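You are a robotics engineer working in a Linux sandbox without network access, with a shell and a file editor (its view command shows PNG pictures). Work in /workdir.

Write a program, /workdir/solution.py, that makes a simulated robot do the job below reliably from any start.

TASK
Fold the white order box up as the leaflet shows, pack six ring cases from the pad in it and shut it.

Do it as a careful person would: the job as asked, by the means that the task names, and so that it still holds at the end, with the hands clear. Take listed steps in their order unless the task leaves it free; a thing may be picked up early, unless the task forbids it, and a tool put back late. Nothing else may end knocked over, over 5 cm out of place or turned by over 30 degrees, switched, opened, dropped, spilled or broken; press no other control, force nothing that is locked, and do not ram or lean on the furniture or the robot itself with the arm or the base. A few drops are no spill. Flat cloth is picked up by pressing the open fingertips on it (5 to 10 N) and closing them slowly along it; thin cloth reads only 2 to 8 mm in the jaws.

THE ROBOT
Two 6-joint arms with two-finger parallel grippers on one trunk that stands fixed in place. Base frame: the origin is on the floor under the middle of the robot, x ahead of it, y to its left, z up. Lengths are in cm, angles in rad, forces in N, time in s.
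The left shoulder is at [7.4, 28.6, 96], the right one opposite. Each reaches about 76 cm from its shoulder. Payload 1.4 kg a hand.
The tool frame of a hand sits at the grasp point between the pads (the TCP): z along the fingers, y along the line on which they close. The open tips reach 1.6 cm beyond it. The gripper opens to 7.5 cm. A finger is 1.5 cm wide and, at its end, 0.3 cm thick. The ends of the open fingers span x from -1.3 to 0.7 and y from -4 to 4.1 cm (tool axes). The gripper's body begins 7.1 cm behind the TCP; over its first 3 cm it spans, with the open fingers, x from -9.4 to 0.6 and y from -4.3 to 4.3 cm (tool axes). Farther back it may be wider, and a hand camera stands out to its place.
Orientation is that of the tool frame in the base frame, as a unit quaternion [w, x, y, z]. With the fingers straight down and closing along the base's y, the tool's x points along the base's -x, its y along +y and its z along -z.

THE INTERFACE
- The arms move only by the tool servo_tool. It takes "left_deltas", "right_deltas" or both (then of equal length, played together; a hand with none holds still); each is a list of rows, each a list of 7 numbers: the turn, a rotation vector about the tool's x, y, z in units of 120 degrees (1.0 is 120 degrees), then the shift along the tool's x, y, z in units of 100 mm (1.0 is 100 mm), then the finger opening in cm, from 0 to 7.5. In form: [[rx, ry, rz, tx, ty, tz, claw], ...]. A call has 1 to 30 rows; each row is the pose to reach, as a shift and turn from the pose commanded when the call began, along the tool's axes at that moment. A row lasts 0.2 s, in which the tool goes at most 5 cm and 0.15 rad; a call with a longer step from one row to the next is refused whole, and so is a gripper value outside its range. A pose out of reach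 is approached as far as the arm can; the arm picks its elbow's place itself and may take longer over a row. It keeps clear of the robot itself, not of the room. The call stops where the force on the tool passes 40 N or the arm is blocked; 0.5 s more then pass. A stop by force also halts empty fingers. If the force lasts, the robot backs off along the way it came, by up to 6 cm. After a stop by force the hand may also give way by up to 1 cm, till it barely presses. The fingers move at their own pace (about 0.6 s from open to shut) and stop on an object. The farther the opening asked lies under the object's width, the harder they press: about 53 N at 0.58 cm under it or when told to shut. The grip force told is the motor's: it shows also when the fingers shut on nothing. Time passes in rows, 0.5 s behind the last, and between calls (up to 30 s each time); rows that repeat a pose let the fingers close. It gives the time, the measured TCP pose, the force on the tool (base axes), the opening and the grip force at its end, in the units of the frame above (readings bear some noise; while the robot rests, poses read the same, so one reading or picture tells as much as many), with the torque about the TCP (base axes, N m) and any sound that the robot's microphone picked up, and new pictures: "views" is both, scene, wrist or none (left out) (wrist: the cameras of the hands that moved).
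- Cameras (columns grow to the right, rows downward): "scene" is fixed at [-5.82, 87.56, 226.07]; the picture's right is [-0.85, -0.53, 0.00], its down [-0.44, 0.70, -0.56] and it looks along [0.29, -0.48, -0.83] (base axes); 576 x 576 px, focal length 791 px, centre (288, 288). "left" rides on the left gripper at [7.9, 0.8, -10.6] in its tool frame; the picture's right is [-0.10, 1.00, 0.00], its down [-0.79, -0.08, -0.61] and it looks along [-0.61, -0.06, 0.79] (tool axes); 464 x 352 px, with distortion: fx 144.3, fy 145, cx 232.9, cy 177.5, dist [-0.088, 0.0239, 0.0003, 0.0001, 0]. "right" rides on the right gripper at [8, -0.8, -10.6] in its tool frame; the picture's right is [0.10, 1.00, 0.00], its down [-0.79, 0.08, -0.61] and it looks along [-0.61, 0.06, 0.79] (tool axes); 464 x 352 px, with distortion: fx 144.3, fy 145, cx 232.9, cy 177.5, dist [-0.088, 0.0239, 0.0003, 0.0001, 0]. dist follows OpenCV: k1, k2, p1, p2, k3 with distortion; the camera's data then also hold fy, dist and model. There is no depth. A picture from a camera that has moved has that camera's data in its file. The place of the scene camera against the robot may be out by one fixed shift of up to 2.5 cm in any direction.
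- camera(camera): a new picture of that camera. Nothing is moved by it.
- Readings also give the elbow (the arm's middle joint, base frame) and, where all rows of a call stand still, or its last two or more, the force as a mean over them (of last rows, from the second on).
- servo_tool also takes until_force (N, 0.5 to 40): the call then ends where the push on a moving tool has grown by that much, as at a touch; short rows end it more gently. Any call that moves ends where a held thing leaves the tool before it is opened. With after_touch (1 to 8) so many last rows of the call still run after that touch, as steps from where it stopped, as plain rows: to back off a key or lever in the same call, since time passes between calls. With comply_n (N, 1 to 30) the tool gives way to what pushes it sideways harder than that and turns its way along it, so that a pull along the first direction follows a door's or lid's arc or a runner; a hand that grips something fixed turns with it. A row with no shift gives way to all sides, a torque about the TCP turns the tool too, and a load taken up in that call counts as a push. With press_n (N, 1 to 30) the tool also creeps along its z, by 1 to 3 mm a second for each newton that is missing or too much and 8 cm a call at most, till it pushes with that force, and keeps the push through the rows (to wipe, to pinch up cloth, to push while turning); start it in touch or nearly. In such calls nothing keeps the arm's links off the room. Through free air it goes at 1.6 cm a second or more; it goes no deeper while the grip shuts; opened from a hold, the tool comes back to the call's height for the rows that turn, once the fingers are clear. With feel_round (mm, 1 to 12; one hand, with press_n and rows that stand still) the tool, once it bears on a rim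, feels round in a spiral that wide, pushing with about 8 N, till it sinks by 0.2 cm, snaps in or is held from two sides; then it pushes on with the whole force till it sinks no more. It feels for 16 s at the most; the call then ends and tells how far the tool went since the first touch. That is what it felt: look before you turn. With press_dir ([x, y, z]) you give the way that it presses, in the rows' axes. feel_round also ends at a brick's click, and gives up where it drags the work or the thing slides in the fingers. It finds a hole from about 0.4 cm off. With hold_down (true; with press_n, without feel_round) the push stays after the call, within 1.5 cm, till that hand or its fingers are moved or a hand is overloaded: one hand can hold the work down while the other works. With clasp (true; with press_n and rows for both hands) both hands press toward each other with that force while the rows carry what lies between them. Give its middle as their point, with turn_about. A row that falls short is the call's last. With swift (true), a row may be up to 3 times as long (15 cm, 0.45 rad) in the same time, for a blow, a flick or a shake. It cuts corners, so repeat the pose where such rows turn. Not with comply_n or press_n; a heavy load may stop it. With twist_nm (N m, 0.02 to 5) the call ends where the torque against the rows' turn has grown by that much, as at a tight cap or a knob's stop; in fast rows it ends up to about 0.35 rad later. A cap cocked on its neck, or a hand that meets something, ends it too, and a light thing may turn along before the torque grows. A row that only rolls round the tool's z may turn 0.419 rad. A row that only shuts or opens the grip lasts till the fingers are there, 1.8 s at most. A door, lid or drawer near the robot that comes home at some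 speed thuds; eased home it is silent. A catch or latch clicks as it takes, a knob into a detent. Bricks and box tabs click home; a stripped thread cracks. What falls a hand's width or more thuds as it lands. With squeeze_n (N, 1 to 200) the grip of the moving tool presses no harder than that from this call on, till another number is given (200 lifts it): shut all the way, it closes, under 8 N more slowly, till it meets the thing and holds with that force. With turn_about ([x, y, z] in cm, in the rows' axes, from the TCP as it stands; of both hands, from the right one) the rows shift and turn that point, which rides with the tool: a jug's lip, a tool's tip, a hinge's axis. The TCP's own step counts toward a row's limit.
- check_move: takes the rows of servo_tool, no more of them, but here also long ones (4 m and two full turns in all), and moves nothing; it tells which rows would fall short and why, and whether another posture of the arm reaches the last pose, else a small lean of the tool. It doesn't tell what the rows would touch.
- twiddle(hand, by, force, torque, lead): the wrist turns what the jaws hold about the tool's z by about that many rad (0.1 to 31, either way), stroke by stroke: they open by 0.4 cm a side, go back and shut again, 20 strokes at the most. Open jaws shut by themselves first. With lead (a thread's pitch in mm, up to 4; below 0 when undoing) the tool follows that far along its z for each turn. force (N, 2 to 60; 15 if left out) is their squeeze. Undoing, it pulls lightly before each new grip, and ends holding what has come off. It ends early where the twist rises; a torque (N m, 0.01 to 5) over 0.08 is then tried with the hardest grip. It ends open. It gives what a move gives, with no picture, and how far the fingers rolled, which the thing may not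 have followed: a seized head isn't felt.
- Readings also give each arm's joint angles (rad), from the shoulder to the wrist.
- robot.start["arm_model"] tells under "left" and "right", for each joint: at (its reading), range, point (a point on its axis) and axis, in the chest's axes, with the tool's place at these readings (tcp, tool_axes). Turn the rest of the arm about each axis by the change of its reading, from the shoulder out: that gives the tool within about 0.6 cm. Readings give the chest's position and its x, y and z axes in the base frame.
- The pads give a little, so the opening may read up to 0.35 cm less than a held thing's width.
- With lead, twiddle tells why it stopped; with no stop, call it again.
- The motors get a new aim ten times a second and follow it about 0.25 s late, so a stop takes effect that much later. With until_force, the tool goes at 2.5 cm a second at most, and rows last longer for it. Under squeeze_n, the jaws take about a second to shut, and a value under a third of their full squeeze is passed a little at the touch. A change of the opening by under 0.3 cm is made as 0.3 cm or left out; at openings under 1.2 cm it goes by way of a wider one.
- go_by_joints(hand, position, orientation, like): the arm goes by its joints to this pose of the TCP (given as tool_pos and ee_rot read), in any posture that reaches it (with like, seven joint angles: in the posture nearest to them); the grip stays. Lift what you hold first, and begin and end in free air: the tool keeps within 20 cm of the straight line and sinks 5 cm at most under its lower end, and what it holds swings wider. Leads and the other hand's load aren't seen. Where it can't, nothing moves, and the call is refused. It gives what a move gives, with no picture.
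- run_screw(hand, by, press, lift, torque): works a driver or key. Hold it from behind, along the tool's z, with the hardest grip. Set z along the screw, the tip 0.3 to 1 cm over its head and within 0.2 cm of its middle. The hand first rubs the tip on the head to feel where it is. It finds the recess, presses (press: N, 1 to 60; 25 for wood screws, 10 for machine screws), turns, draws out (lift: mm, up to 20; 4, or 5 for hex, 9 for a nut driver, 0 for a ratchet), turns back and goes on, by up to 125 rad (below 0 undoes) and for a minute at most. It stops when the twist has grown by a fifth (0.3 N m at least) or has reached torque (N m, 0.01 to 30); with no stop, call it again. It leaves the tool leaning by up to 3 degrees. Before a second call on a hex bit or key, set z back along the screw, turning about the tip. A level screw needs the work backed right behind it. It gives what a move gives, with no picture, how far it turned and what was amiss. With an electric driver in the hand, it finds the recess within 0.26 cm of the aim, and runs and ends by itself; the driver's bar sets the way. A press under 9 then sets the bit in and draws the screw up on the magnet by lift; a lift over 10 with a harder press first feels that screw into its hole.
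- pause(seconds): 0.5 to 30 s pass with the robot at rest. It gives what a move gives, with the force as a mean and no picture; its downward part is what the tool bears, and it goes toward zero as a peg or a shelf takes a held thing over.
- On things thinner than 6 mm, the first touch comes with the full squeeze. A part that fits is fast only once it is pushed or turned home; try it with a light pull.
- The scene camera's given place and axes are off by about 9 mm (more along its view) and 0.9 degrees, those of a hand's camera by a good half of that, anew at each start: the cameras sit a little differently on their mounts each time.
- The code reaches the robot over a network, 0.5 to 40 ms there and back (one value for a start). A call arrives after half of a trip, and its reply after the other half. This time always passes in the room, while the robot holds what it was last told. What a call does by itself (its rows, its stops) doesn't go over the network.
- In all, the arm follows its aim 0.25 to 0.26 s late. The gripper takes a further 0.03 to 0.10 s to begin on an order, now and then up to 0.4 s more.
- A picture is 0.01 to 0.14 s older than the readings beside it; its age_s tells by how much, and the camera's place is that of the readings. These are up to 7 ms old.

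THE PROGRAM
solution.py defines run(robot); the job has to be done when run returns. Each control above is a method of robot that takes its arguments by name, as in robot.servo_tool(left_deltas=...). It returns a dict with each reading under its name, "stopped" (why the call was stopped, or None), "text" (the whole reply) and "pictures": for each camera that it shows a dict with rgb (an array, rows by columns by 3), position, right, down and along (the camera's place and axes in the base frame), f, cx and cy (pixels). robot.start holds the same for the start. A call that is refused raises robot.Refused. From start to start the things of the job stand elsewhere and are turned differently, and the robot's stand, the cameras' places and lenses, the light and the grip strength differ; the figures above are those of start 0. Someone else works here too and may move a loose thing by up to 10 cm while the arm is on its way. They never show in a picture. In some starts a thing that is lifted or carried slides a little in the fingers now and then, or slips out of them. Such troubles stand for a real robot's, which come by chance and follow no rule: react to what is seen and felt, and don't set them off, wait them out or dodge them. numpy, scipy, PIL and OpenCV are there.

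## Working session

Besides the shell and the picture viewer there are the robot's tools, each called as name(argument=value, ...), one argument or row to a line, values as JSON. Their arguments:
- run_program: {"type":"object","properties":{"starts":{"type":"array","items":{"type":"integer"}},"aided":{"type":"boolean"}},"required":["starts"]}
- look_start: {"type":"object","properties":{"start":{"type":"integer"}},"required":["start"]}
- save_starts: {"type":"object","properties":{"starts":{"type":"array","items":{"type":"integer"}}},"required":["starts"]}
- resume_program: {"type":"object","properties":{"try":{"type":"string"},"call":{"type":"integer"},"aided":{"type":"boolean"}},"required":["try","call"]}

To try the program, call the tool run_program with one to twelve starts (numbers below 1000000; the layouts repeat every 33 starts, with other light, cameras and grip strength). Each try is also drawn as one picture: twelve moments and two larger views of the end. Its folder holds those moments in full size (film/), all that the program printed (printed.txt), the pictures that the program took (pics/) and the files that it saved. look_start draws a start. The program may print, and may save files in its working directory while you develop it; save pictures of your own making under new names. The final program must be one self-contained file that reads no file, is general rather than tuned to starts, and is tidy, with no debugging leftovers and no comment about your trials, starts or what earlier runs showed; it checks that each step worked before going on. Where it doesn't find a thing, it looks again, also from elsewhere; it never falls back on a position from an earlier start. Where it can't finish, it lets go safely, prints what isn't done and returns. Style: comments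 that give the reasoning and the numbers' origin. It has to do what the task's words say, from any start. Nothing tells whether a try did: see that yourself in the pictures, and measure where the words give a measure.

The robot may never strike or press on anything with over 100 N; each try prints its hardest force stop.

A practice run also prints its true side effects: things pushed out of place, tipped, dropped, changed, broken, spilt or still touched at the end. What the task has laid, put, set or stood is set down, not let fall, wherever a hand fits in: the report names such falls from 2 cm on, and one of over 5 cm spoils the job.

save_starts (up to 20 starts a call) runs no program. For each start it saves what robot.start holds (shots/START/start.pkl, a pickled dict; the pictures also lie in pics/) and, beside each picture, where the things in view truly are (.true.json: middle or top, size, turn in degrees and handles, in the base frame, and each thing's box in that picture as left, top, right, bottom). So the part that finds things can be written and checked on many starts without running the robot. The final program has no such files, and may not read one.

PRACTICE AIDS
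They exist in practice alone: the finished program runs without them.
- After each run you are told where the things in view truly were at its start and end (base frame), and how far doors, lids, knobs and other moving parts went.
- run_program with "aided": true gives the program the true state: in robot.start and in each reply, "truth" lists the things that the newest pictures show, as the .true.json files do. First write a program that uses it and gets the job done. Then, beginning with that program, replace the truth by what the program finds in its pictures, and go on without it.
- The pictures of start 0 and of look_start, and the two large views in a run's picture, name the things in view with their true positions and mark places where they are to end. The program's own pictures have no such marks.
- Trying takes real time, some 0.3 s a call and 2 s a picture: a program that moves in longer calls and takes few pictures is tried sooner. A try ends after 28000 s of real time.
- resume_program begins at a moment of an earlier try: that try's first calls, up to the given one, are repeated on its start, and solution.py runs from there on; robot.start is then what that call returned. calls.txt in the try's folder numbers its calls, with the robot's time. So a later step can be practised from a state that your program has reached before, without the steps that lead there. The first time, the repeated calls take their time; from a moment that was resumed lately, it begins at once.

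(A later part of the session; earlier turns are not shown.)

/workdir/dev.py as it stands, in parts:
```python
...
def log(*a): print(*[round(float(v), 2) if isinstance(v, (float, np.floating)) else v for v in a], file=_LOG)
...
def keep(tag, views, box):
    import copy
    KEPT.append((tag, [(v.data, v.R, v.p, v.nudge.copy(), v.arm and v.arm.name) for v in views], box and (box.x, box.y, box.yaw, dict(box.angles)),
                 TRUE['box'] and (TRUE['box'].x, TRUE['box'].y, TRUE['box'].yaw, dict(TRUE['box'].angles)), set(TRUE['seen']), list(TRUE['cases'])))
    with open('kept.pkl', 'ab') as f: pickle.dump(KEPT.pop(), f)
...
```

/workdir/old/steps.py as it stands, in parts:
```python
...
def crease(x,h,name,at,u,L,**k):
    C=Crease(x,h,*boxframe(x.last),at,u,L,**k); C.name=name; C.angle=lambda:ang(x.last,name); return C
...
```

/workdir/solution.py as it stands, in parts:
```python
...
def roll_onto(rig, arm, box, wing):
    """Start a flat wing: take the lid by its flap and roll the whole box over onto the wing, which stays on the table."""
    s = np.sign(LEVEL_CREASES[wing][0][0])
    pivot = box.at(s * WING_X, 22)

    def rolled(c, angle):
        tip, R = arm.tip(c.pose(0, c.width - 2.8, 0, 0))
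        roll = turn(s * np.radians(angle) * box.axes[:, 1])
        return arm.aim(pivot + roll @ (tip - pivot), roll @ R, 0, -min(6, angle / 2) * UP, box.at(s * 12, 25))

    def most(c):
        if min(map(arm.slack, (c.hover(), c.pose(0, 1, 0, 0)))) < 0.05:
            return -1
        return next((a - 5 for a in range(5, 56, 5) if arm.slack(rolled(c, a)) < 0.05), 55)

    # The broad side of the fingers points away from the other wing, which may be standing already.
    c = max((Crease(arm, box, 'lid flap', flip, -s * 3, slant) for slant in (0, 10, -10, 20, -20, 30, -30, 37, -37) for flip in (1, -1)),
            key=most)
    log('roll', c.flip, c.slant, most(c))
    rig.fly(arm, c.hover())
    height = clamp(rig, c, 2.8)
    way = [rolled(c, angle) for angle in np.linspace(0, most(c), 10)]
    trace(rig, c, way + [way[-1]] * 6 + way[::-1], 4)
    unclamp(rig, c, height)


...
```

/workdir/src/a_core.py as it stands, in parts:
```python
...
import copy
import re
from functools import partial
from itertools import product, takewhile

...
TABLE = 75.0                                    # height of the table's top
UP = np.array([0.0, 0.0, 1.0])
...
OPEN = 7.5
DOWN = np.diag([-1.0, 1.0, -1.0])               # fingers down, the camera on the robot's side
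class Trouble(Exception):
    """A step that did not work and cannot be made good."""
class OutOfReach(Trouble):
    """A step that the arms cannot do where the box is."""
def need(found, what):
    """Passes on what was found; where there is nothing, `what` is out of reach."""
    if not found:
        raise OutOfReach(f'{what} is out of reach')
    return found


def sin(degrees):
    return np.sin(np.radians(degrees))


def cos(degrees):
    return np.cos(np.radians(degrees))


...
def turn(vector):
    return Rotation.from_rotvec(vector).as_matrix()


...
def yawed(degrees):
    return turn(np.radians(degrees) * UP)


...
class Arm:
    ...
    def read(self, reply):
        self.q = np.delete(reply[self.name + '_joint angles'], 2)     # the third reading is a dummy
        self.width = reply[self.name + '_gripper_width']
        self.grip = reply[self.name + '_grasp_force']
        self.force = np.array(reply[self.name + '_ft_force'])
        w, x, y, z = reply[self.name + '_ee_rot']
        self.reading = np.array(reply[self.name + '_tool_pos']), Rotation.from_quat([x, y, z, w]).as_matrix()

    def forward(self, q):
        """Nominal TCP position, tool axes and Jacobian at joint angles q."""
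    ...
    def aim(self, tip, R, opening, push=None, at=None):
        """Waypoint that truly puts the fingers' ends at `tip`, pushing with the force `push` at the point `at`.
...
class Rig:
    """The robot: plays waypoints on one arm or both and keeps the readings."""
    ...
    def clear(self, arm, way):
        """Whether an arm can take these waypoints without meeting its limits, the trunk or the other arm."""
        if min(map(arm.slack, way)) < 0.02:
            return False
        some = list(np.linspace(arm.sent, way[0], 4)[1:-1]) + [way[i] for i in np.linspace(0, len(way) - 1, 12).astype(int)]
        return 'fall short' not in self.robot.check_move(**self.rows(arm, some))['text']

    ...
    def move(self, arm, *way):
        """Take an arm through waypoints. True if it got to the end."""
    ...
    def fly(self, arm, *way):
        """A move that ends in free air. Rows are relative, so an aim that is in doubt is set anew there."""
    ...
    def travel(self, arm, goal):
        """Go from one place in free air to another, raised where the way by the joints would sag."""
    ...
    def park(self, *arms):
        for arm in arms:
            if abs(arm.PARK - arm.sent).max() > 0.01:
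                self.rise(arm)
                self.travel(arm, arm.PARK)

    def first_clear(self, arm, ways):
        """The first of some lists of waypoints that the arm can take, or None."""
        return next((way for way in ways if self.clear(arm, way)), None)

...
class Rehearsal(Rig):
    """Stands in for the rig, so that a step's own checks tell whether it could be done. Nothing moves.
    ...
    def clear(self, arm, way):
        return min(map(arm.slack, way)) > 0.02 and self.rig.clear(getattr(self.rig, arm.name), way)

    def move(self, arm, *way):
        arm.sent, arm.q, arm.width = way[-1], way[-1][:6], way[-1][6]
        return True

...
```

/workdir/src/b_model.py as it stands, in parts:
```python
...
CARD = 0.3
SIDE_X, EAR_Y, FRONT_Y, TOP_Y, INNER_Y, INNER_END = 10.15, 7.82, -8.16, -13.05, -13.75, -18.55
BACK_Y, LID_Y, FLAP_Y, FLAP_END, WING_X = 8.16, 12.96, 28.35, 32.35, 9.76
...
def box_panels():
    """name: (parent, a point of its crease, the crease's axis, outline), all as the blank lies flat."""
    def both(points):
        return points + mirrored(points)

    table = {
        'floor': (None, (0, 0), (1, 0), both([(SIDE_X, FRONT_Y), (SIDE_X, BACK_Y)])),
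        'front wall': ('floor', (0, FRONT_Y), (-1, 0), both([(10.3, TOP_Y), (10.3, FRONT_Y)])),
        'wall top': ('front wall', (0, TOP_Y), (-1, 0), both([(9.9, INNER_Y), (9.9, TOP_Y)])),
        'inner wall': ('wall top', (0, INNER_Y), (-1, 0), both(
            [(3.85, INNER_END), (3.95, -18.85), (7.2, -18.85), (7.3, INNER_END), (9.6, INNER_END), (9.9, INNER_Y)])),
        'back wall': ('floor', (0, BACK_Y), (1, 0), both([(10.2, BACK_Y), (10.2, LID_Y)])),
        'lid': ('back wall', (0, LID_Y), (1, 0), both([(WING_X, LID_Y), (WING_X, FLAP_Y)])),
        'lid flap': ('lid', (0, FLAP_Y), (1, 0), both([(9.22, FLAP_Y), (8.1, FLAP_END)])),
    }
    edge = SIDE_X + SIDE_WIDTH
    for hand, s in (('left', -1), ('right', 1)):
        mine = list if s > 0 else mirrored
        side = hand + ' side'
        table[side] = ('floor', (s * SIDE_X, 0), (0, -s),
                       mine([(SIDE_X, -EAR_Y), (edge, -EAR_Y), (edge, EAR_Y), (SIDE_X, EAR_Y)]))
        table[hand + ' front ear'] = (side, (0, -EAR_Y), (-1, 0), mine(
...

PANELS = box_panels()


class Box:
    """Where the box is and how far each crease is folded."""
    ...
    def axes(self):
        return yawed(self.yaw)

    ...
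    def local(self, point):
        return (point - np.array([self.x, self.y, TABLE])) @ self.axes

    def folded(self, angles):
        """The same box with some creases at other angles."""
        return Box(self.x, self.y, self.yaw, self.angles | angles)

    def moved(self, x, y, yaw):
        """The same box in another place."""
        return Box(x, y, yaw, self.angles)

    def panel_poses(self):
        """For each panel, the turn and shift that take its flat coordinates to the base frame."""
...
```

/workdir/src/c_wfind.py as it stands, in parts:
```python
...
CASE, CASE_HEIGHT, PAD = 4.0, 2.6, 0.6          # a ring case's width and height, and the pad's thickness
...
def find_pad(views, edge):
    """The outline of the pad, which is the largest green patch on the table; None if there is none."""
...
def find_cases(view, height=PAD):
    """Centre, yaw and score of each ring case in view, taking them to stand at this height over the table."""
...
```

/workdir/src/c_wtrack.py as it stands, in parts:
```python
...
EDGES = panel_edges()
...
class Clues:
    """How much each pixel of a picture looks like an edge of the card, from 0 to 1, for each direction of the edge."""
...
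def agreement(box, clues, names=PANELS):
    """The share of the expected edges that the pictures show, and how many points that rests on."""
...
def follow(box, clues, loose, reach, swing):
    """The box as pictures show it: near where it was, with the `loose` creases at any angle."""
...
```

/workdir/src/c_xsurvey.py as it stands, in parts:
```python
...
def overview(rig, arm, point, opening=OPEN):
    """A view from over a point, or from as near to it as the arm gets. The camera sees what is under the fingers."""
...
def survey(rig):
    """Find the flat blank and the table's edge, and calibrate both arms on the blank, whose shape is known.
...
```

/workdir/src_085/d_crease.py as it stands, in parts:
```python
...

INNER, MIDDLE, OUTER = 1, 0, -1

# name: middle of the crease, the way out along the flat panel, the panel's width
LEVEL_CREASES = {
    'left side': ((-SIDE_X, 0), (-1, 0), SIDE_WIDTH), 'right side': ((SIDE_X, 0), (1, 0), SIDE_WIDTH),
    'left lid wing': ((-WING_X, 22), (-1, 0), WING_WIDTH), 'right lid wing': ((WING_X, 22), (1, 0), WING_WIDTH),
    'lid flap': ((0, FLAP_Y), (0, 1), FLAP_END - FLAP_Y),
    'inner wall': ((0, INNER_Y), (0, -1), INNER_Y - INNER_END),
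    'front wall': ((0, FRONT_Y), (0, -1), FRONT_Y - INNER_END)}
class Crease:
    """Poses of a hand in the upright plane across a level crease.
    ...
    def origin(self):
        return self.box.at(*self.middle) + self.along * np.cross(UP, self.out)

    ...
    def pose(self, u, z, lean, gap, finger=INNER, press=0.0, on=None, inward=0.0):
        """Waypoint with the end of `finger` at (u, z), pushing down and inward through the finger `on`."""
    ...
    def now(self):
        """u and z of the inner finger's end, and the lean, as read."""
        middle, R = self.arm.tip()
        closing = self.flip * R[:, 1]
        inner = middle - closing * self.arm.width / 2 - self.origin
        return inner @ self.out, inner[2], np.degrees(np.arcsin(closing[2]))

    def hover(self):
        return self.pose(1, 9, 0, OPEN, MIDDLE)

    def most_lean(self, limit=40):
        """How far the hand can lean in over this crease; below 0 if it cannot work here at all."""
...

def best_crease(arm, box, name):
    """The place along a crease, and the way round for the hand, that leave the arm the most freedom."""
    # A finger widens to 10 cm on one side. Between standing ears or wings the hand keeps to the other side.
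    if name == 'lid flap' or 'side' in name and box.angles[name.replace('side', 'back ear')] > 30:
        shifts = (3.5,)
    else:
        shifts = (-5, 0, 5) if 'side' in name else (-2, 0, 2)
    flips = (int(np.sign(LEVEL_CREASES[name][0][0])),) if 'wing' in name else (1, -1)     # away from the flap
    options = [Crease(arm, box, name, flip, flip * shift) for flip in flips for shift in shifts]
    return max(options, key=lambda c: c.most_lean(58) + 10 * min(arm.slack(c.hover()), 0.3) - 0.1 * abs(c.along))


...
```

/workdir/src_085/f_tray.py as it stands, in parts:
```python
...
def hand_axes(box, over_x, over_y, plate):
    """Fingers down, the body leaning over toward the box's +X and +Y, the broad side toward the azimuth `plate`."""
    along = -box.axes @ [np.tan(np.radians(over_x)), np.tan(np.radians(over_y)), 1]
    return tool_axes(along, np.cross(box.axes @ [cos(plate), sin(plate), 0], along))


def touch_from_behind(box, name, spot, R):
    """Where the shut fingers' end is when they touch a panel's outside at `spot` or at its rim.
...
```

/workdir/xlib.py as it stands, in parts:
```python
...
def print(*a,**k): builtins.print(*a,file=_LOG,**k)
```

```bash
cd /workdir; python3 - <<'EOF'
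s=open('src/d_crease.py').read()
a=s.index('def best_crease(')
s=s[:a]+'''def creases(arm, box, name):
    """The places along a crease, and the ways round, at which a hand may work."""
    # A finger widens to 10 cm on one side. Between standing ears or wings the hand keeps to the other side.
    if name == 'lid flap' or 'side' in name and box.angles[name.replace('side', 'back ear')] > 30:
        shifts = (3.5,)
    else:
        shifts = (0, -5, 5) if 'side' in name else (0, -2, 2)
    flips = (int(np.sign(LEVEL_CREASES[name][0][0])),) if 'wing' in name else (1, -1)     # away from the flap
    return [Crease(arm, box, name, flip, flip * shift) for shift in shifts for flip in flips]


def best_crease(rig, box, name, lean):
    """The crease as the left hand can lean over it most freely; it has to allow `lean` and lie on the table."""
    arm = rig.left
    options = [c for c in creases(arm, box, name) if c.origin[0] > max(NEAREST, rig.edge + 1.5)]
    c = max(need(options, f'the {name}'),
            key=lambda c: c.most_lean(58) + 10 * min(arm.slack(c.hover()), 0.3) - 0.1 * abs(c.along))
    need(c.most_lean(58) >= lean, f'the {name}')
    return c


def lift(rig, box, name):
    """Start a flat panel: pinch it between its edge and a fingertip pressed on it, and tip it up.

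    The pinch is only as hard as the pressed fingertip's friction, hence the firm press and the push inward.
    """
    c, press = best_crease(rig, box, name, 22), 21
    edge = c.width * cos(c.angle)
    wide, tight, top = edge + 1.2, edge - 0.5, c.most_lean(50)

    def astride(z, gap, share=0.0):
        tilt = 2.5 - np.degrees(np.arcsin(CARD / gap))        # one finger stands on the card, one beside it
        return c.pose(edge + 0.9 - (wide - gap) / 2, z, tilt, gap, OUTER, share * press, 0.3, 3 * (share > 0))

    rig.travel(c.arm, c.hover())
    if rig.move(c.arm, *[astride(z, wide) for z in (2.5, 1.5, 1.5, 0.7, 0.1)],
                *[astride(0, wide, share) for share in (0.35, 0.7, 1, 1)], *[astride(0, tight, 1)] * 3):
        u, _, tilt = c.now()
        hold = edge - c.arm.width               # from the crease to the inner finger

        def raised(angle, gap, force):
            return c.pose(u + hold * (cos(angle) - 1) - CARD / 2 * sin(angle),
                          hold * sin(angle) + CARD / 2 * (1 + cos(angle)), angle + tilt, gap, press=force)

        way = [*[raised(a, tight, press) for a in [*np.arange(1, top, 7), *[top] * 4]],
               raised(top, tight + 1, press / 3), c.pose(u - 0.5, 1.2, top / 2, OPEN)]
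        rig.move(c.arm, *[w for w in way if c.arm.slack(w) > -0.02] or [c.arm.sent])
    rig.fly(c.arm, c.pose(-1.5, 2.5, 0, OPEN), c.hover())


def clamp(rig, c, bite=3.6):
    """Close the fingers on a raised panel so that it stands up between them. Gives the fingers' height."""
    L, angle = c.width, min(c.angle, 90)
    edge, bite = L * cos(angle), min(L * sin(max(angle, 8)), L - 1.3, bite)
    middle = max(edge - 2.95, 0.5 * edge)       # the outer finger comes down 0.8 cm or more outside the edge
    if angle < 35:                              # a low edge needs the fingers right down on the table
        way = [c.pose(middle, z, -3, OPEN, MIDDLE) for z in (4, 1.5, 0.8, 0.2)]
        way += [c.pose(middle, CARD / 2, -3, OPEN, MIDDLE, press) for press in (3.5, 7, 10)]
        way += [c.pose(edge - gap, CARD, -2.3, gap, press=10, on=0.3) for gap in (6, 5)]
    else:
        low = max(0.6, L * sin(angle) - bite)
        way = [c.pose(middle, low + z, 0, OPEN, MIDDLE) for z in (4.4, 2, 0.5, 0)]
        way += [c.pose(edge + CARD / 2, low, 0, gap, OUTER) for gap in (6, 5)]
    for gap in (4.4, 3.8, 3.2, 2.6, 2.1, 1.7, 1.3, 0.9, 0.6, 0.3):
        # The edge stays where it met the outer pad, so the hand rises as the panel does.
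        up = max(angle, np.degrees(np.arctan2(bite + CARD, gap - CARD)))
        way += [c.pose(L * cos(up) + CARD / 2, max(0, L * sin(up) - bite), 0, gap, OUTER, 5 * (angle < 35), INNER)]
    way += [c.pose(0, L - bite + 0.6 * (angle < 35), 0, 0)] * 3 + [c.pose(0, L - bite, 0, 0)]
    rig.travel(c.arm, c.hover())
    rig.move(c.arm, *way) or rig.move(c.arm, *way[-6:])
    c.box.angles[c.name] = max(c.angle, 48)
    return L - bite


def unclamp(rig, c, height):
    """Let the panel spring back between the opening fingers, following it so that it doesn't shove the box."""
    way = []
    for angle in np.linspace(90, c.angle, 5):
        gap = CARD + max(0, c.width * sin(angle) - height) * cos(angle) / sin(angle)
        way += [c.pose(c.width * cos(angle) + CARD / 2, height, 0, gap, OUTER)]
    edge = c.width * cos(angle)
    rig.fly(c.arm, *way, *[c.pose(edge + u, height, 0, gap, OUTER) for u, gap in ((0.6, 4), (1.2, 6), (1.2, 6))], c.hover())


def stand(rig, box, name):
    """Set a raised panel upright, without bending it further."""
    c = need([c for c in creases(rig.left, box, name) + [Crease(rig.left, box, name, flip) for flip in (1, -1)]
              if c.most_lean(2) >= 0], f'the {name}')
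    c = min(c, key=lambda c: abs(c.along))
    height = clamp(rig, c, 2)
    if 'side' in name:
        box.angles[name] = 85
    unclamp(rig, c, height)


def overbend(rig, box, name):
    """Fold a raised panel right over onto the card, since a crease springs back to 0.57 of its angle.

    The jaws lean it in as far as the wrist allows. Then they open a little and the outer fingertip presses it
    down, steeply enough for friction to keep the box in place. The same way leads back.
    """
    c = best_crease(rig, box, name, 34)
    height, most = clamp(rig, c, 1.5 if 'side' in name else 1.2), c.most_lean(54)
    leaning = [c.pose(-height * sin(a), height * cos(a), a, 0, press=a / 15) for a in np.linspace(0, most, 8)]
    rig.move(c.arm, *leaning)
    u, z, lean = c.now()
    r = min(z / cos(lean), height)              # from the crease to the fingertips, as the panel truly sits
    hinge = u + r * sin(lean)

    def at(angle, force):
        gap = 0 if angle <= 90 + most else CARD + 0.2 + (c.width - r) * sin(angle - 90 - most)
        return c.pose(hinge + r * cos(angle), CARD / 2 + r * sin(angle), most, gap, OUTER, force, inward=force / 10)

    way = [at(90 + most, 7), at(90 + most, 9), at(100 + most, 10), at(158, 11)]
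    way = [w for w in way + [at(170, 12)] * 8 + way[::-1] if c.arm.slack(w) > -0.02]
    rig.move(c.arm, *way, *leaning[::-1])
    box.angles[name] = 90
    unclamp(rig, c, height)


def carry(rig, box, path):
    """Take the box by a raised side wall and slide it through the places in `path`."""
    def way(c, height):
        # Raised a little, the card drags less.
        return [Crease(c.arm, place, c.name, c.flip, c.along).pose(0, height + 0.6, 0, 0) for place in path]

    options = [c for name in SIDES for c in creases(rig.left, box, name) if c.angle > 6 and c.origin[0] > NEAREST - 3]
    c = need(next((c for c in sorted(options, key=lambda c: (c.angle < 35, abs(c.along), -c.arm.slack(c.hover())))
                   if c.most_lean(2) >= 0 and rig.clear(c.arm, way(c, 0) + way(c, 8)[-1:])), None), 'a side wall')
    height = clamp(rig, c)
    rig.move(c.arm, *way(c, height), *way(c, height)[-1:] * 2)
    box.x, box.y, box.yaw = path[-1].x, path[-1].y, path[-1].yaw
    unclamp(rig, c, height)
'''
s=s.replace('''INNER, MIDDLE, OUTER = 1, 0, -1
''','''INNER, MIDDLE, OUTER = 1, 0, -1
NEAREST = 29.5                                  # at a smaller x the left hand meets the robot's trunk
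''')
open('src/d_crease.py','w').write(s)

s=open('src/b_model.py').read()
s=s.replace('''PANELS = box_panels()
''','''PANELS = box_panels()
SIDES, FRONT_EARS, BACK_EARS, WINGS = ([f'left {part}', f'right {part}']
                                       for part in ('side', 'front ear', 'back ear', 'lid wing'))
''')
open('src/b_model.py','w').write(s)

s=open('src/f_tray.py').read()
a=s.index('def first_clear(')
s=s[:a]+'''@contextmanager
def holding_floor(rig, arm, box, off_middle=5):
    """The shut fingers press the floor panel on the table: the right hand's at its front, the left's at its back."""
    s = -arm.side
    spot = box.at(-1, off_middle * s, CARD)

    def way(R):
        # The robot calls an arm blocked when it is some 11 cm short of its aim, so a soft posture presses less.
        give = np.linalg.norm(arm.forward(arm.aim(spot, R, 0, -UP))[0] - arm.forward(arm.aim(spot, R, 0))[0])
        return ([arm.aim(spot + z * UP, R, 0) for z in (10, 6, 3, 1.5, 0.8, 0.3)] +
                [arm.aim(spot, R, 0, -f * UP) for f in np.linspace(0, min(22, 9.3 / give), 6)])

    options = product((20, 30, 40), (-5, -15, -25, -35), (0, -40))
    down = need(rig.first_clear(arm, (way(hand_axes(box, x, y * s, plate * s)) for y, x, plate in options)), 'the floor panel')
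    rig.travel(arm, down[0])
    rig.move(arm, *down[1:])
    try:
        yield
    finally:
        rig.fly(arm, *down[-3::-2], down[0])


def fold_ear(rig, box, name):
    """Push an ear round with the shut fingertips, far past square since it springs back.

    The hand leans out past the ear's end, to push low and far from the crease. A push on the top edge would
    bend the side wall in past upright, and the ear's lower corner would jam on the floor.
    """
    arm, top = (rig.left, 165) if name in BACK_EARS else (rig.right, 150)
    side, _, _, outline = PANELS[name]
    start, standing, signs = box.angles[name], box.angles[side], np.sign(outline[0])
    spot = signs * [SIDE_X + 1.8, EAR_Y + 3.6]
    angles = np.r_[np.arange(start - 20, top, 8), [top] * 10, np.linspace(top, 0.6 * top - 15, 6)]
    sides = standing + np.interp(angles, np.array([0, 20, 90, 150]) + start / 4, [0, 8, 4, -6])

    def way(R):
        tips, pushes = [], []
        for angle, upright in zip(angles, sides):
            tip, touching, normal = touch_from_behind(box.folded({name: angle, side: upright}), name, spot, R)
            moment = np.interp(angle - start, [-1, 0, 20, 150 - start], [0, 2, 6, 10])
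            tips += [tip]
            pushes += [normal * moment / max(2.5, abs(touching[1]) - EAR_Y)]
        return ([arm.aim(tips[0] * [1, 1, 0] + (TABLE + z) * UP, R, 0) for z in (10, 6)] +
                [arm.aim(tip, R, 0, push) for tip, push in zip(tips, pushes)] +
                [arm.aim(tips[-1] * [1, 1, 0] + (TABLE + z) * UP, R, 0) for z in (6, 10)])

    s = signs[1]
    options = (product((-30, -40, -20, -50), (40, 30), (35, 60)) if signs[0] > 0 else
               product((0, 10, -10), (40, 30, 20), (60, 90, 45)))
    ways = (way(hand_axes(box, x, y * s, plate * s)) for x, y, plate in options)
    first, *rest = need(rig.first_clear(arm, ways), f'the {name}')
    rig.travel(arm, first)
    rig.move(arm, *rest) or rig.rise(arm)
    box.angles[name] = 0.565 * top


def front_way(rig, box, poses, places):
    """Waypoints at the front wall, for the first of the right hand's places and slants that has them all in reach."""
    for along, slant in places:
        c = Crease(rig.right, box, 'front wall', -1, along, slant)
        if rig.clear(c.arm, poses(c)):
            return c, poses(c)
    raise OutOfReach('the front wall is out of reach')


def raise_front(rig, box):
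    """Lift the free edge of the front strip on the outer pad and carry it up to the ears."""
    def poses(c):
        L = c.width

        def at(u, z, press=0.0, inward=0.0):
            return c.pose(u, z, -35, 4, OUTER, press, None, inward)

        way = [at(L + 1.5, z) for z in (10, 5, 2.5, 1.2, 0.5, 0.3)] + [at(u, 0.3) for u in (L + 0.5, L - 0.5)]
        way += [at(r * cos(a), 0.3 + r * sin(a), -2 * cos(a), 1.5 + 1.5 * sin(a))
                for a, r in zip(np.linspace(0, 105, 16), np.linspace(L - 1.2, 8, 16))]
        return way + [way[-1]] * 8 + [at(u, z) for u, z in ((0, 8), (2, 8), (4, 8), (6, 8), (8, 12))]

    with holding_floor(rig, rig.left, box):
        c, way = front_way(rig, box, poses, ((along, slant) for slant in range(0, 45, 5) for along in (0, -3)))
        rig.travel(c.arm, way[0])
        rig.move(c.arm, *way[1:]) or rig.rise(c.arm)
    box.angles['front wall'] = 49


def roll_poses(c):
    """Turn the inner wall over and down with the inner fingertip and pinch it to the front wall.

    The fingertip has to stay on the wall's face: were the wall's end to get onto the pad, it would jam there.
    """
    bent = c.box.angles['inner wall']
    if bent < 60:                               # the fingertip first pushes the whole strip upright
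        def touch(front, inner, off=0.3):
            heading = front + inner
            return (5.6 * cos(front) + 3.3 * cos(heading) + off * sin(heading),
                    5.6 * sin(front) + 3.3 * sin(heading) - off * cos(heading) + CARD / 2)

        u, z = touch(c.angle, bent, 2.5)
        steps = [(u + 0.5, 11, -40, 5, 0, 0), (u + 0.5, max(z, 6), -40, 5, 0, 0)]
        steps += [(*touch(c.angle + share * (86 - c.angle), bent + 12 * share), -40, 5, 0, 3 * share)
                  for share in np.linspace(0, 1, 5)]
        steps += [(-1.8, 8.3, -40, 6, 1, 3), (-2.4, 8, -38, 6, 2, 2.5), (-3, 7.5, -33, 5.6, 3, 2), (-3.3, 6.8, -26, 5, 4.5, 1)]
    else:                                       # it is bent over already, so the outer finger raises the front wall
        steps = [(1.5, 12, -40, 6, 0, 0), (1.5, 7.4, -40, 6, 0, 0), (-1, 7.4, -40, 6, 0, 0.5), (-3.2, 7.2, -40, 6, 0, 1.5),
                 (-3.6, 6.6, -28, 5, 1, 2)]
    steps += [(-3.3, 5.8, -18, 4.6, 5.5, 0), (-3.1, 4.8, -10, 4, 6, 0), (-2.8, 3.8, -4, 3.5, 7, 0), *[(-2.6, 2.4, 0, 3.1, 9, 0)] * 3]
    return ([c.pose(u, z, lean, gap, press=press, inward=inward) for u, z, lean, gap, press, inward in steps] +
            [c.pose(0.3, 2, 0, gap, OUTER, press) for gap, press in
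             ((2.6, 11), (2.2, 12), (1.8, 12), (1.8, 12), (1.8, 4), (1, 2), (1, 2))])


def press_tabs(rig, c):
    """Press on the pinched wall's top until its tabs click into the floor, which takes about 20 N."""
    arm, box = rig.left, c.box
    Y = FRONT_Y - c.now()[0] - 0.3              # the ridge is next to the pinching hand's inner finger

    def way(X, over_y):
        spot, R = box.at(X, Y, 5.4), hand_axes(box, 10, over_y, 60)
        return ([arm.aim(spot + z * UP, R, 0) for z in (4, 2, 1, 0.3)] +
                [arm.aim(spot, R, 0, -f * UP) for f in (4, 10, 16, 21, 25, 28)])

    aside = arm.aim(box.at(6, 3, 11), hand_axes(box, 5, 15, 60), 0)
    rig.fly(arm, aside)
    down = need(rig.first_clear(arm, (way(X, over_y) for over_y in (0, 10, 20) for X in (5, 7, 8.5, 3))), 'the wall top')
    rig.fly(arm, down[0])
    rig.move(arm, *down[1:])
    rig.fly(arm, *down[-3::-2], down[0], aside)


def lock_front(rig, box):
    """Roll the front strip over the ears and press it home. The right hand slants to leave the left one room."""
    with holding_floor(rig, rig.left, box):
        c, way = front_way(rig, box, roll_poses, ((-7, 20), (-5, 20), (-4, 25), (-7, 30), (-3, 30), (-5, 35), (-7, 40), (-3, 20)))
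        rig.travel(c.arm, way[0])
        rig.move(c.arm, *way[1:])
    try:
        if c.arm.width < 1.6:
            press_tabs(rig, c)
    finally:
        rig.fly(c.arm, *[c.pose(u, z, lean, gap, OUTER) for u, z, lean, gap in
                         ((0.5, 2.5, 0, 2), (1, 3, 0, 3.5), (2, 5, -10, 6), (3.5, 9, -20, OPEN), (5, 13, -20, OPEN))])
'''
open('src/f_tray.py','w').write(s)
s=open('src/a_core.py').read()
s=s.replace("import re\n","import re\nfrom contextlib import contextmanager\n")
open('src/a_core.py','w').write(s)
EOF
cat > src/g_lid.py <<'EOF'


# ----------------------------------------------------------------------------------------------- lid

def roll_onto(rig, box, wing):
    """Start a flat wing: take the lid by its flap and roll the whole box over onto the wing, which stays on the table."""
    arm, s = rig.left, np.sign(LEVEL_CREASES[wing][0][0])
    pivot = box.at(s * WING_X, 22)
    need(box.at(s * (WING_X + 3), 22)[0] > rig.edge, f'the {wing}')

    def rolled(c, angle):
        tip, R = arm.tip(c.pose(0, c.width - 2.8, 0, 0))
        roll = turn(s * np.radians(angle) * box.axes[:, 1])
        return arm.aim(pivot + roll @ (tip - pivot), roll @ R, 0, -min(6, angle / 2) * UP, box.at(s * 12, 25))

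    def most(c):
        if min(map(arm.slack, (c.hover(), c.pose(0, 1, 0, 0)))) < 0.05:
            return -1
        return next((a - 5 for a in range(5, 56, 5) if arm.slack(rolled(c, a)) < 0.05), 55)

    slants = (0, 10, -10, 20, -20, 30, -30, 37, -37)
    c = max((Crease(arm, box, 'lid flap', flip, -s * 3, slant) for slant in slants for flip in (1, -1)), key=most)
    way = [rolled(c, angle) for angle in np.linspace(0, most(c), 10)]
    need(most(c) >= 35 and rig.clear(arm, way), f'the {wing}')
    height = clamp(rig, c, 2.8)
    rig.move(arm, *way, *way[-1:] * 6, *way[::-1])
    unclamp(rig, c, height)


def start_lid(rig, box):
    """Take the lid by its flap and lift its end off the table.

    On the way down the hand keeps some of its lean, which bends the flap in, but not so far that it would rest
    square: its spring against the front wall is what keeps the box shut.
    """
    c = best_crease(rig, box, 'lid flap', 44)
    height, most = clamp(rig, c, 2), c.most_lean(58)

    def at(angle, lean, gap=0.0, out=0.0):
        R, t = box.folded({'back wall': 0.7 * angle, 'lid': 0.3 * angle}).panel_poses()['lid']
        hinge = R @ [0, FLAP_Y, CARD / 2] + t - c.origin
        r = height + out
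        return c.pose(hinge @ c.out - r * sin(lean), hinge[2] + r * cos(lean), lean, gap, OUTER, -angle / 60)

    way = [w for w in (at(angle, angle) for angle in np.linspace(0, most, 10)) if c.arm.slack(w) > 0.02]
    rig.move(c.arm, *way, *way[-1:] * 6, *[at(angle, lean) for angle, lean in ((40, 44), (30, 42), (22, 40), (18, 38), (18, 38))])
    rig.fly(c.arm, at(18, 25, 0.5), at(18, 10, 1.5), at(18, 0, 2.5, 1), at(18, 0, 4, 2), at(18, 0, 4, 4),
            c.pose(1, 14, 0, 4), c.pose(5, 14, 0, 0))
    box.angles |= {'back wall': 5, 'lid': 5, 'lid flap': 65}


def on_lid(arm, box, back, lid, d, lean=45, push=0.0, off=0.0):
    """Waypoint with the shut fingers on the lid's outside, d from its crease, for these angles of the creases."""
    R = hand_axes(box, -22, lean, 0)
    tip, _, normal = touch_from_behind(box.folded({'back wall': back, 'lid': lid}), 'lid', (0, LID_Y + d), R)
    return arm.aim(tip - off * normal, R, 0, push * normal, tip)


def behind_lid(arm, box, Y, z, lean):
    return arm.aim(box.at(0, Y, z), hand_axes(box, -22, lean, 0), 0)


def standing_lid(arm, box):
    """Waypoints that come down behind the lid, get under its end and swing it upright."""
    back, lid = box.angles['back wall'], box.angles['lid']
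    _, Y, z = box.local(arm.tip(on_lid(arm, box, back, lid, 13, off=0.7))[0])
    z, Y_free = max(z, 0.7), max(Y + 6, 22)
    way = [behind_lid(arm, box, Y_free, max(z + 6, 12), 20), behind_lid(arm, box, Y + 4.5, z + 0.5, 45), behind_lid(arm, box, Y, z, 45)]
    steps = [(b, l, 13, 0.8) for b, l in np.linspace([back, lid], [max(back, 58), max(lid, 20)], 8)[1:]]
    steps += [(max(back, b), max(lid, 22), d, push) for b, d, push in ((66, 11.5, 1), (75, 10, 1.2), (84, 8, 1.5))]
    return way + [on_lid(arm, box, b, l, d, push=push) for b, l, d, push in steps]


def raise_back(rig, box):
    """Crease the back wall by pushing it against the ears. The hand then waits behind the lid, which stays half open."""
    arm = rig.left
    way = standing_lid(arm, box) + [on_lid(arm, box, 90, 25, d, push=push) for d, push in ((6, 2), (4, 2.5), *[(3, 3.5)] * 8)]
    away = [behind_lid(arm, box, *place) for place in ((10, 7, 45), (15, 7, 45), (20, 7, 45), (26, 10, 35), (29, 16, 20))]
    need(rig.clear(arm, way + away), 'the lid')
    rig.travel(arm, way[0])
    rig.move(arm, *way[1:])
    rig.fly(arm, *away)
    box.angles |= {'back wall': 40, 'lid': 12}


def shut_lid(rig, box):
    """Push the lid over at its middle, which keeps the back wall up, and tuck the flap in with the other hand.

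    That hand first steadies the box by the front wall's top.
    """
    left, right = rig.arms
    flap = box.angles['lid flap']

    def lowered(*steps):
        return [on_lid(left, box, 90, lid, d, np.interp(lid, [30, 84], [42, 20]), push) for lid, d, push in steps]

    def tucking(R):
        def on_flap(lid, angle, r, off=0.0):
            shape = box.folded({'back wall': 90, 'lid': lid, 'lid flap': angle})
            tip, _, normal = touch_from_behind(shape, 'lid flap', (-2, FLAP_Y + r), R)
            return right.aim(tip - off * normal, R, 0, (angle - flap) / 20 * normal)

        spot, push = box.at(-2, FRONT_Y + 0.2, 5.2), 0.15 * box.axes[:, 1] - UP
        return [[right.aim(spot + z * UP, R, 0) for z in (8, 3, 1.5, 0.8, 0.3)] + [right.aim(spot, R, 0, f * push) for f in (0, 4, 8, 12, 15)],
                [right.aim(spot, R, 0, f * push) for f in (8, 2)] +
                [right.aim(box.at(-2, Y, z), R, 0) for Y, z in ((-9, 5.6), (-12, 7), (-12, 10.5))] +
                [on_flap(66, flap, 3, 1.2)] + [on_flap(66, angle, 3) for angle in np.linspace(flap, 118, 6)],
                [on_flap(71, 116, 3)], [on_flap(76, 116, 2.3)], [right.aim(box.at(-2, Y, z), R, 0) for Y, z in ((-9, 6.5), (-13, 10))]]

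    options = (tucking(hand_axes(box, x, y, plate)) for y in (-40, -50) for x in (0, -10, -20, -30) for plate in (0, -30))
    steady, tuck, lower, lowest, away = need(next((ways for ways in options if rig.clear(right, sum(ways, []))), None), 'the lid flap')
    over = standing_lid(left, box)
    over += lowered(*[step for step in ((30, 8.5, 1.8), (40, 9, 1.9), (48, 9, 2), (56, 9, 2), (62, 9, 2), (65, 9, 2))
                      if step[0] > min(60, box.angles['lid'])])
    home = lowered((90, 9, 5), (90, 9, 8), (90, 9, 10))
    need(rig.clear(left, over + home), 'the lid')
    rig.travel(right, steady[0])
    rig.move(right, *steady[1:])
    rig.travel(left, over[0])
    for arm, way in ((left, over[1:]), (right, tuck), (left, lowered((70, 9, 2.5))), (right, lower), (left, lowered((75, 9, 3))),
                     (right, lowest), (left, lowered((81, 9, 4))), (right, away), (left, lowered((86, 9, 4)))):
        rig.move(arm, *way)
    # The finger is 5.7 cm up if the flap has gone in and 7.6 cm if it stands on the wall, where it would be crushed.
    if box.local(left.tip()[0])[2] < 6.9:
        rig.move(left, *home)
        box.angles |= {'back wall': 90, 'lid': 90, 'lid flap': 90}
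    rig.park(right, left)
EOF
cat > src/h_pack.py <<'EOF'


# ------------------------------------------------------------------------------------------- packing
# Two rows of three, farthest from the arm first. The fingers close across the rows, or across the columns where the
# arm reaches better that way, and there are 2 cm for them. Slanted by 20 degrees or more they clear the walls.

PLANS = [(0, [(X, Y) for Y in (3.3, -2.9) for X in (5.5, 0, -5.5)], (20, 25, 30, 35)),
         (90, [(X, Y) for Y in (3.4, -2.2) for X in (5.9, 0, -5.9)], (20, 25, 30, 35, 40))]


def case_grip(arm, centre, yaw, slant, opening, rise=0.0, press=0.0):
    """Waypoint with the fingers on two faces of a case, slanting back toward the robot."""
    R = yawed(yaw) @ turn([0, -np.radians(slant), 0]) @ DOWN
    return arm.aim(centre + 0.3 * R[:, 2] + rise * UP, R, opening, -press * UP)


def in_reach(arm, centre, yaw, slant):
    return min(arm.slack(case_grip(arm, centre, yaw, slant, 5, rise)) for rise in (0, 7)) > 0.04


def packing_plan(rig, box):
    """For each place in the box: its centre, the hand's yaw there and the slants that reach it."""
    for heading, places, slants in PLANS:
        centres, yaw = [box.at(*place, CARD + CASE_HEIGHT / 2) for place in places], box.yaw + heading
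        plan = [(centre, yaw, [slant for slant in slants if in_reach(rig.right, centre, yaw, slant)]) for centre in centres]
        if all(slants for *_, slants in plan):
            return plan
    raise OutOfReach('the inside of the box is out of reach')


def choose_grip(arm, centre, yaw, slants):
    """The hand's yaw and slant at a case, and its slant in the box. Where these differ the case is set down on an edge."""
    yaws = sorted(((yaw + 45) % 90 - 45 + quarter for quarter in (-90, 0, 90)), key=lambda a: abs(a - 15))[:2]
    options = [(a + twist, slant, there) for a in yaws for twist in (0, -12, 12) for slant in range(20, 55, 5) for there in slants
               if abs(slant - there) <= 15 and in_reach(arm, centre, a + twist, slant)]
    return min(need(options, 'a ring case'),
               key=lambda o: 3 * abs(o[1] - o[2]) + o[1] + 2 * abs((o[0] - yaw + 45) % 90 - 45) + abs(o[0] - 15) / 20)


def pick_case(rig, centre, yaw, slant):
    """Grip a case and lift it just clear of the walls. True if it is in the fingers then."""
    arm = rig.right
    grip = partial(case_grip, arm, centre, yaw, slant)
    rig.travel(arm, grip(6.4, 5))
    if rig.move(arm, *[grip(6.4, rise) for rise in (3, 1.8, 0.7, 0, 0)], *[grip(CASE - 0.4)] * 4) and holds_case(arm):
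        rig.move(arm, *[grip(CASE - 0.4, rise) for rise in (1, 3, 5.5)])
        if holds_case(arm):
            return True
    rig.fly(arm, np.r_[arm.sent[:6], 6.4], grip(6.4, 7))
    return False


def holds_case(arm):
    return arm.grip > 4 and abs(arm.width - CASE) < 0.5


def set_case(rig, centre, yaw, slant):
    """Lower the held case onto the box's floor and let go."""
    grip = partial(case_grip, rig.right, centre, yaw, slant)
    rig.move(rig.right, *[grip(CASE - 0.4, rise) for rise in (4, 2, 0.8, 0.3)], *[grip(CASE - 0.4, 0, 2)] * 2)
    rig.fly(rig.right, *[grip(CASE + 0.7, rise) for rise in (0, 0, 1, 3, 5, 7)])
EOF
cat > src/j_job.py <<'EOF'


# ----------------------------------------------------------------------------------------------- job

class Job:
    """The steps of the leaflet, each checked in pictures and repeated where it has not worked."""

    def __init__(self, rig):
        self.rig, self.left, self.right = rig, rig.left, rig.right
        self.box = self.pad = self.farthest = None
        self.home = 14                          # the y at which the box suits both arms best

    # ---- looking

    def fit(self, views, loose=(), reach=4, swing=12):
        """Update the box from some views. False if they don't show it clearly."""
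        clues = [Clues(view) for view in views]
        box = follow(self.box, clues, loose, reach, swing)
        share, count = agreement(box, clues)
        report('fit', self.box, box, loose, share, count)
        if share < 0.48 or count < 40 * len(views):       # the right place has 0.5 to 0.75, a wrong one under 0.45
            return False
        self.box = box
        return True

    def look(self, arm, Y, loose=(), height=13):
        """Find the box and the angles of the `loose` creases from two places near this part of it.

        If the box is not about where it was, the hand looks from higher up, and for a box of any shape.
        """
        others = [name for name in SIDES + FRONT_EARS + BACK_EARS if name not in loose]
        for attempt, (rise, aside) in enumerate(((0, 6), (5, 8), (3, 3), (7, 11))):
            points = [self.box.at(0, Y, height + rise) + [-1, y, 0] for y in (-aside, aside)]
            points.sort(key=lambda point: np.linalg.norm(point - arm.tip()[0]))
            views = [overview(self.rig, arm, point) for point in points]
            keep('look', views, self.box)
            if self.fit(views, loose) or self.fit(views, loose, 13, 30) or attempt and self.fit(views, [*loose, *others], 13, 30):
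                return self.box.angles
        raise Trouble('the box is not to be seen')

    def look_for_pad(self):
        """Find the pad's outline, which the box has to keep off."""
        views = []
        for y in (-12, -27, -42, 3, 18):
            views += [overview(self.rig, self.right, np.array([max(38, self.rig.edge + 11), y, TABLE + 19]))]
            self.pad = find_pad(views, self.rig.edge)
            if len(views) > 1 and self.pad is not None:
                log('pad', self.pad.round(1).tolist())
                return self.rig.park(self.right)
        raise Trouble('the pad is not to be seen')

    # ---- making room

    def room(self, box):
        """How far the box could move toward the pad, and how far away from the robot."""
        points = np.concatenate([EDGES[name][:, :3] @ R.T + t for name, (R, t) in box.panel_poses().items()])
        rim = np.concatenate([np.linspace(a, b, 25) for a, b in zip(self.pad, np.roll(self.pad, 1, 0))])
        low = points[points[:, 2] < TABLE + 3.6, None, :2] - rim              # lower than the cases' tops
        # Behind the box stands its leaflet. The table is taken to be free only as far as the blank lay, or 57 cm.
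        return np.min(low[..., 1], where=abs(low[..., 0]) < 2, initial=99), self.farthest - points[:, 0].max()

    def suits(self, box, steps, margin):
        to_pad, to_leaflet = self.room(box)
        if to_pad < self.pad_room - 1.5 * (1 - margin) or to_leaflet < 1.5 * (margin - 1) or box.x < self.rig.edge + 6:
            return False
        try:
            for step in steps:
                step(Rehearsal(self.rig, margin), box.folded({}))
        except OutOfReach:
            return False
        return True

    @property
    def pad_room(self):
        return 1.6 if self.box.angles['wall top'] else 4      # until the front is locked a hand works in front of it

    def best_place(self, steps, unsuited):
        """The place nearest to the usual one at which the steps can be done."""
        usual, places = max(41, self.rig.edge + 9.5), []
        for x, yaw in product(usual + np.arange(-6, 9.1, 1.5), range(-32, 33, 8)):
            least = self.home - self.room(self.box.moved(x, self.home, yaw))[0] + self.pad_room + 0.01
            places += [self.box.moved(x, y, yaw) for y in {max(y, least) for y in self.home + np.array([-6, 0, 6])}]
        places = [box for box in places if all(apart(box, other) > 2.5 for other in unsuited)]
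        places.sort(key=lambda box: abs(box.x - usual) + 0.4 * abs(box.y - self.home) + 0.15 * abs(box.yaw))
        return need(next((box for margin in (1, 0.3) for box in places if self.suits(box, steps, margin)), None), 'every place for the box')

    def slide_to(self, goal):
        """Slide the box to a place, or a part of the way."""
        box = self.box
        if box.yaw - goal.yaw > 70:             # a half turn goes by stages, with the lid passing on the robot's side
            goal = box.moved(self.rig.edge + 16, max(box.y, self.home), box.yaw - 60)
        path = []
        for place in np.linspace([box.x, box.y, box.yaw], [goal.x, goal.y, goal.yaw], 3 + int(apart(box, goal)))[1:]:
            path += [box.moved(*place)]
            path[-1].y += np.clip(1 - self.room(path[-1])[0], 0, len(path))
        handles = sorted(SIDES, key=lambda name: -box.angles[name])
        for step in [partial(carry, path=path)] + [partial(lift, name=name) for name in handles if box.angles[name] < 12] + [
                partial(carry, path=path[:len(path) // 2])]:
            try:
                return step(self.rig, box)
            except OutOfReach:
                continue
        raise Trouble('the box cannot be moved')

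    def place(self, *steps, unsuited=()):
        """Bring the box to where these steps can be done, unless it is there."""
        for _ in range(10):
            self.rig.park(self.right, self.left)
            if all(apart(self.box, other) > 1.2 for other in unsuited) and self.suits(self.box, steps, 0):
                return
            goal = self.best_place(steps, unsuited)
            log('place', self.box.x, self.box.y, self.box.yaw, '->', goal.x, goal.y, goal.yaw)
            self.look(self.left, 0, SIDES)
            self.slide_to(goal)
            self.look(self.left, 0, SIDES)
        raise Trouble('the box could not be put in a place to work at')

    def attempt(self, step, **options):
        """Do a step. If it turns out to be out of reach, move the box instead."""
        try:
            step(self.rig, self.box, **options)
            return True
        except OutOfReach as why:
            log('  cannot', step.__name__, why)
            self.place(partial(step, **options), unsuited=[self.box])
            return False

    # ---- the leaflet's steps

    def start_panel(self, name, Y, goal, start=lift):
        """Get a flat panel far enough off the table for a finger to go under its edge."""
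        for _ in range(8):
            if self.look(self.left, Y, [name])[name] > goal:
                return
            self.attempt(start, name=name)
        raise Trouble(f'the {name} does not come off the table')

    def fold_square(self, name, Y, goal, start=lift):
        """Fold a panel until it rests about square."""
        for _ in range(6):
            self.start_panel(name, Y, 7, start)
            if self.box.angles[name] > goal:
                return
            if self.attempt(overbend, name=name):
                goal -= 3                       # a further try gains little
        raise Trouble(f'the {name} does not stay up')

    def fold_ears(self, names, goal):
        holder, arm, Y = (self.right, self.left, 12) if names == BACK_EARS else (self.left, self.right, -10)

        def fold_both(rig, box):
            with holding_floor(rig, getattr(rig, holder.name), box):
                for name in names:
                    fold_ear(rig, box, name)

        unsuited = []
        for _ in range(4):
            self.place(fold_both, unsuited=unsuited)
            self.look(holder, 0, SIDES)
            try:
                with holding_floor(self.rig, holder, self.box):
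                    for slack in (0, 0, 0, 3, 6, 9):
                        angles = self.look(arm, Y, SIDES + names)
                        name = min(names, key=angles.get)
                        if angles[name] > goal - slack:
                            return self.rig.park(arm)
                        fold_ear(self.rig, self.box, name)
                    self.rig.park(arm)
            except OutOfReach as why:
                log('  cannot', why)
                unsuited += [self.box]
        raise Trouble('the ears do not stay folded in')

    def stand_sides(self):
        """Folding an ear pulls its side wall outward."""
        self.rig.park(self.right)
        for tried in range(5):
            angles = self.look(self.left, 0, SIDES)
            name = min(SIDES, key=angles.get)
            if angles[name] > (80, 80, 77, 74, 70)[tried]:
                return
            self.attempt(stand, name=name)
        raise Trouble('the side walls do not stay up')

    def close_front(self):
        strip = ['front wall', 'inner wall']
        for _ in range(8):
            self.rig.park(self.left)
            angles = self.look(self.right, -8, SIDES + FRONT_EARS + strip)
            if angles['front wall'] > 82 and angles['inner wall'] > 70:       # it would spring back if it were not locked
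                self.box.angles |= dict.fromkeys(SIDES + FRONT_EARS + strip + ['wall top'], 90)
                return
            self.box.angles['wall top'] = 0
            if min(angles[name] for name in FRONT_EARS) < 65:
                self.fold_ears(FRONT_EARS, 74)
            elif min(angles[name] for name in SIDES) < 73:
                self.stand_sides()
            elif angles['front wall'] + angles['inner wall'] < 9:
                self.rig.park(self.right)
                self.attempt(lift, name='inner wall')
            else:
                self.rig.park(self.right)
                clicks = self.rig.clicks
                self.attempt(raise_front if angles['front wall'] < 32 else lock_front)
                if self.rig.clicks > clicks:
                    self.box.angles |= dict.fromkeys(SIDES + FRONT_EARS + strip + ['wall top'], 90)
        raise Trouble('the front wall does not lock')

    def raise_lid(self):
        hinges = ['back wall', 'lid']

        def all_at_the_lid(rig, box):
            with holding_floor(rig, rig.right, box, 2):
                start_lid(rig, box)
                raise_back(rig, box)
            packing_plan(rig, box)
            shut_lid(rig, box)

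        for goal in (84, 90, 93):
            if min(self.look(self.left, 12, BACK_EARS)[name] for name in BACK_EARS) < goal:     # else the back wall jams on them
                self.fold_ears(BACK_EARS, goal)
            self.place(all_at_the_lid)
            self.look(self.right, 0)
            with holding_floor(self.rig, self.right, self.box, 2):
                for _ in range(3):
                    angles = self.look(self.left, 28, hinges + ['lid flap'], 15)
                    if angles['back wall'] + angles['lid'] > 5:
                        raise_back(self.rig, self.box)
                        break
                    start_lid(self.rig, self.box)
            if self.look(self.right, -2, hinges + ['lid flap'])['back wall'] > 25:
                return
            self.rig.park(self.right)
        raise Trouble('the back wall does not stay up')

    def fold(self):
        self.place(*[partial(overbend, name=name) for name in SIDES], partial(lift, name='inner wall'))
        for name in sorted(SIDES, key=lambda name: -self.box.angles[name]):
            self.fold_square(name, 0, 80)
        self.start_panel('inner wall', -9, 11)
        self.fold_ears(BACK_EARS, 86)
        self.fold_ears(FRONT_EARS, 76)
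        self.stand_sides()
        self.close_front()
        log('FRONT DONE')
        self.rig.park(self.right)
        self.start_panel('lid flap', 24, 9)
        for name in WINGS:
            self.start_panel(name, 22, 9, roll_onto)
        for name in WINGS:
            self.fold_square(name, 22, 83, roll_onto)
        log('WINGS DONE')
        self.home = 4
        self.raise_lid()

    # ---- packing and shutting

    def cases_in(self, view):
        """The ring cases that a view shows in the box and those outside it, each as centre and yaw."""
        inside, outside = [], []
        for centre, yaw, score in find_cases(view):
            X, Y, _ = self.box.local(centre)
            off_pad = -cv2.pointPolygonTest(self.pad, centre[:2].tolist(), True)
            if abs(X) < SIDE_X and abs(Y) < BACK_Y:
                inside += [(centre, yaw)]
            elif off_pad < 1 or score > 0.6 and (off_pad < 12 or np.hypot(X, Y) < 25):        # other things are blue, too
                outside += [(centre, yaw)]
        return inside, outside

    def next_case(self):
        """The case outside the box that is nearest to the arm, so that the hand's camera passes over none."""
        middle = np.r_[self.pad.mean(0), TABLE + 17]
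        for point in (middle - [7, 0, 0], middle + [-12, 10, 0], middle + [2, -6, 0], self.box.at(-8, -14, 19), self.box.at(8, -12, 19)):
            cases = self.cases_in(overview(self.rig, self.right, point))[1]
            if cases:
                return min(cases, key=lambda case: np.linalg.norm(case[0] - self.right.root))
        raise Trouble('no further ring case is to be seen')

    def pack_one(self, index):
        """Try to bring a case to the place with this index. True if it was held until it stood there."""
        rig, arm = self.rig, self.right
        centre, yaw = self.next_case()
        for _ in range(3):                      # look again from close by, in case it has been moved
            heading, slant, there = choose_grip(arm, centre, yaw, packing_plan(rig, self.box)[index][2])
            rig.travel(arm, case_grip(arm, centre, heading, slant, OPEN, 7))
            cases = self.cases_in(rig.view(arm))[1]
            if not cases:
                return False
            before, (centre, yaw) = centre, min(cases, key=lambda case: np.linalg.norm(case[0] - centre))
            if np.linalg.norm(centre - before) < 2:
                break
        heading, slant, there = choose_grip(arm, centre, yaw, packing_plan(rig, self.box)[index][2])
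        report('case', centre, yaw, heading, slant, there)
        if not pick_case(rig, centre, heading, slant):
            return False
        for reach, swing in ((3, 8), (13, 30), (3, 8)):
            place, heading, _ = packing_plan(rig, self.box)[index]
            rig.travel(arm, case_grip(arm, place, heading, there, CASE - 0.4, 6.2))
            if not holds_case(arm):
                return False
            before, view = self.box, rig.view(arm)
            keep('over', [view], self.box)
            if self.fit([view], (), reach, swing) and apart(self.box, before) < 1.5:
                break
        set_case(rig, *packing_plan(rig, self.box)[index][:2], there)
        return True

    def count_cases(self):
        """The centres of the cases in the box."""
        self.look(self.right, -2, ['back wall', 'lid', 'lid flap'])
        views = [overview(self.rig, self.right, self.box.at(X, -1, 17)) for X in (7, 1)]
        keep('count', views, self.box)
        centres = []
        for centre, _ in sum((self.cases_in(view)[0] for view in views), []):
            if all(np.linalg.norm(centre - other) > 3 for other in centres):
                centres += [centre]
        return centres

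    def pack(self):
        free = list(range(6))
        for _ in range(14):
            if free and self.pack_one(free[0]):
                free.pop(0)
                if free:
                    continue
            centres = self.count_cases()        # one may have slipped from the fingers into the box
            log('count', [self.box.local(centre)[:2].round(1).tolist() for centre in centres])
            if len(centres) >= 6:
                return
            free = [i for i, (place, *_) in enumerate(packing_plan(self.rig, self.box))
                    if all(abs(self.box.axes.T @ (centre - place)).max() > 4.3 for centre in centres)]
        raise Trouble('not all six ring cases are in the box')

    def shut(self):
        for _ in range(4):
            shut_lid(self.rig, self.box)
            angles = self.look(self.right, -4, ['back wall', 'lid'])
            if min(angles['back wall'], angles['lid']) > 80:
                return
            self.look(self.right, -4, ['back wall', 'lid', 'lid flap'])
        raise Trouble('the lid does not stay shut')

    def prepare(self):
        self.box = survey(self.rig)
        self.look_for_pad()
        self.farthest = 0
        self.farthest = max(57, self.rig.edge + 31, -self.room(self.box)[1])


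def apart(a, b):
    """How far, roughly, the walls of one box are from those of another."""
    return np.hypot(a.x - b.x, a.y - b.y) + abs(a.yaw - b.yaw) / 4


def main(robot):
    job = Job(Rig(robot))
    stages = [('finding the things', job.prepare), ('folding', job.fold), ('packing', job.pack), ('shutting', job.shut)]
    try:
        while stages:
            stages[0][1]()
            log('DONE', stages[0][0])
            stages.pop(0)
    except (Trouble, robot.Refused) as trouble:
        print(f'Not done: {", ".join(name for name, _ in stages)}, because {trouble}.')
    for arm in job.rig.arms:
        try:
            job.rig.park(arm)
        except (Trouble, robot.Refused) as trouble:
            print(f'The {arm.name} hand is not parked, because {trouble}.')
EOF
sed -i 's/def roll_onto(rig, box, wing):/def roll_onto(rig, box, name):/; s/LEVEL_CREASES\[wing\]/LEVEL_CREASES[name]/; s/f.the {wing}./f"the {name}"/g' src/g_lid.py; sed -i "s/f\"the {name}\"/f'the {name}'/g" src/g_lid.py; grep -n "wing" src/g_lid.py
```

```text
6:    """Start a flat wing: take the lid by its flap and roll the whole box over onto the wing, which stays on the table."""
64:    """Waypoints that come down behind the lid, get under its end and swing it upright."""
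```

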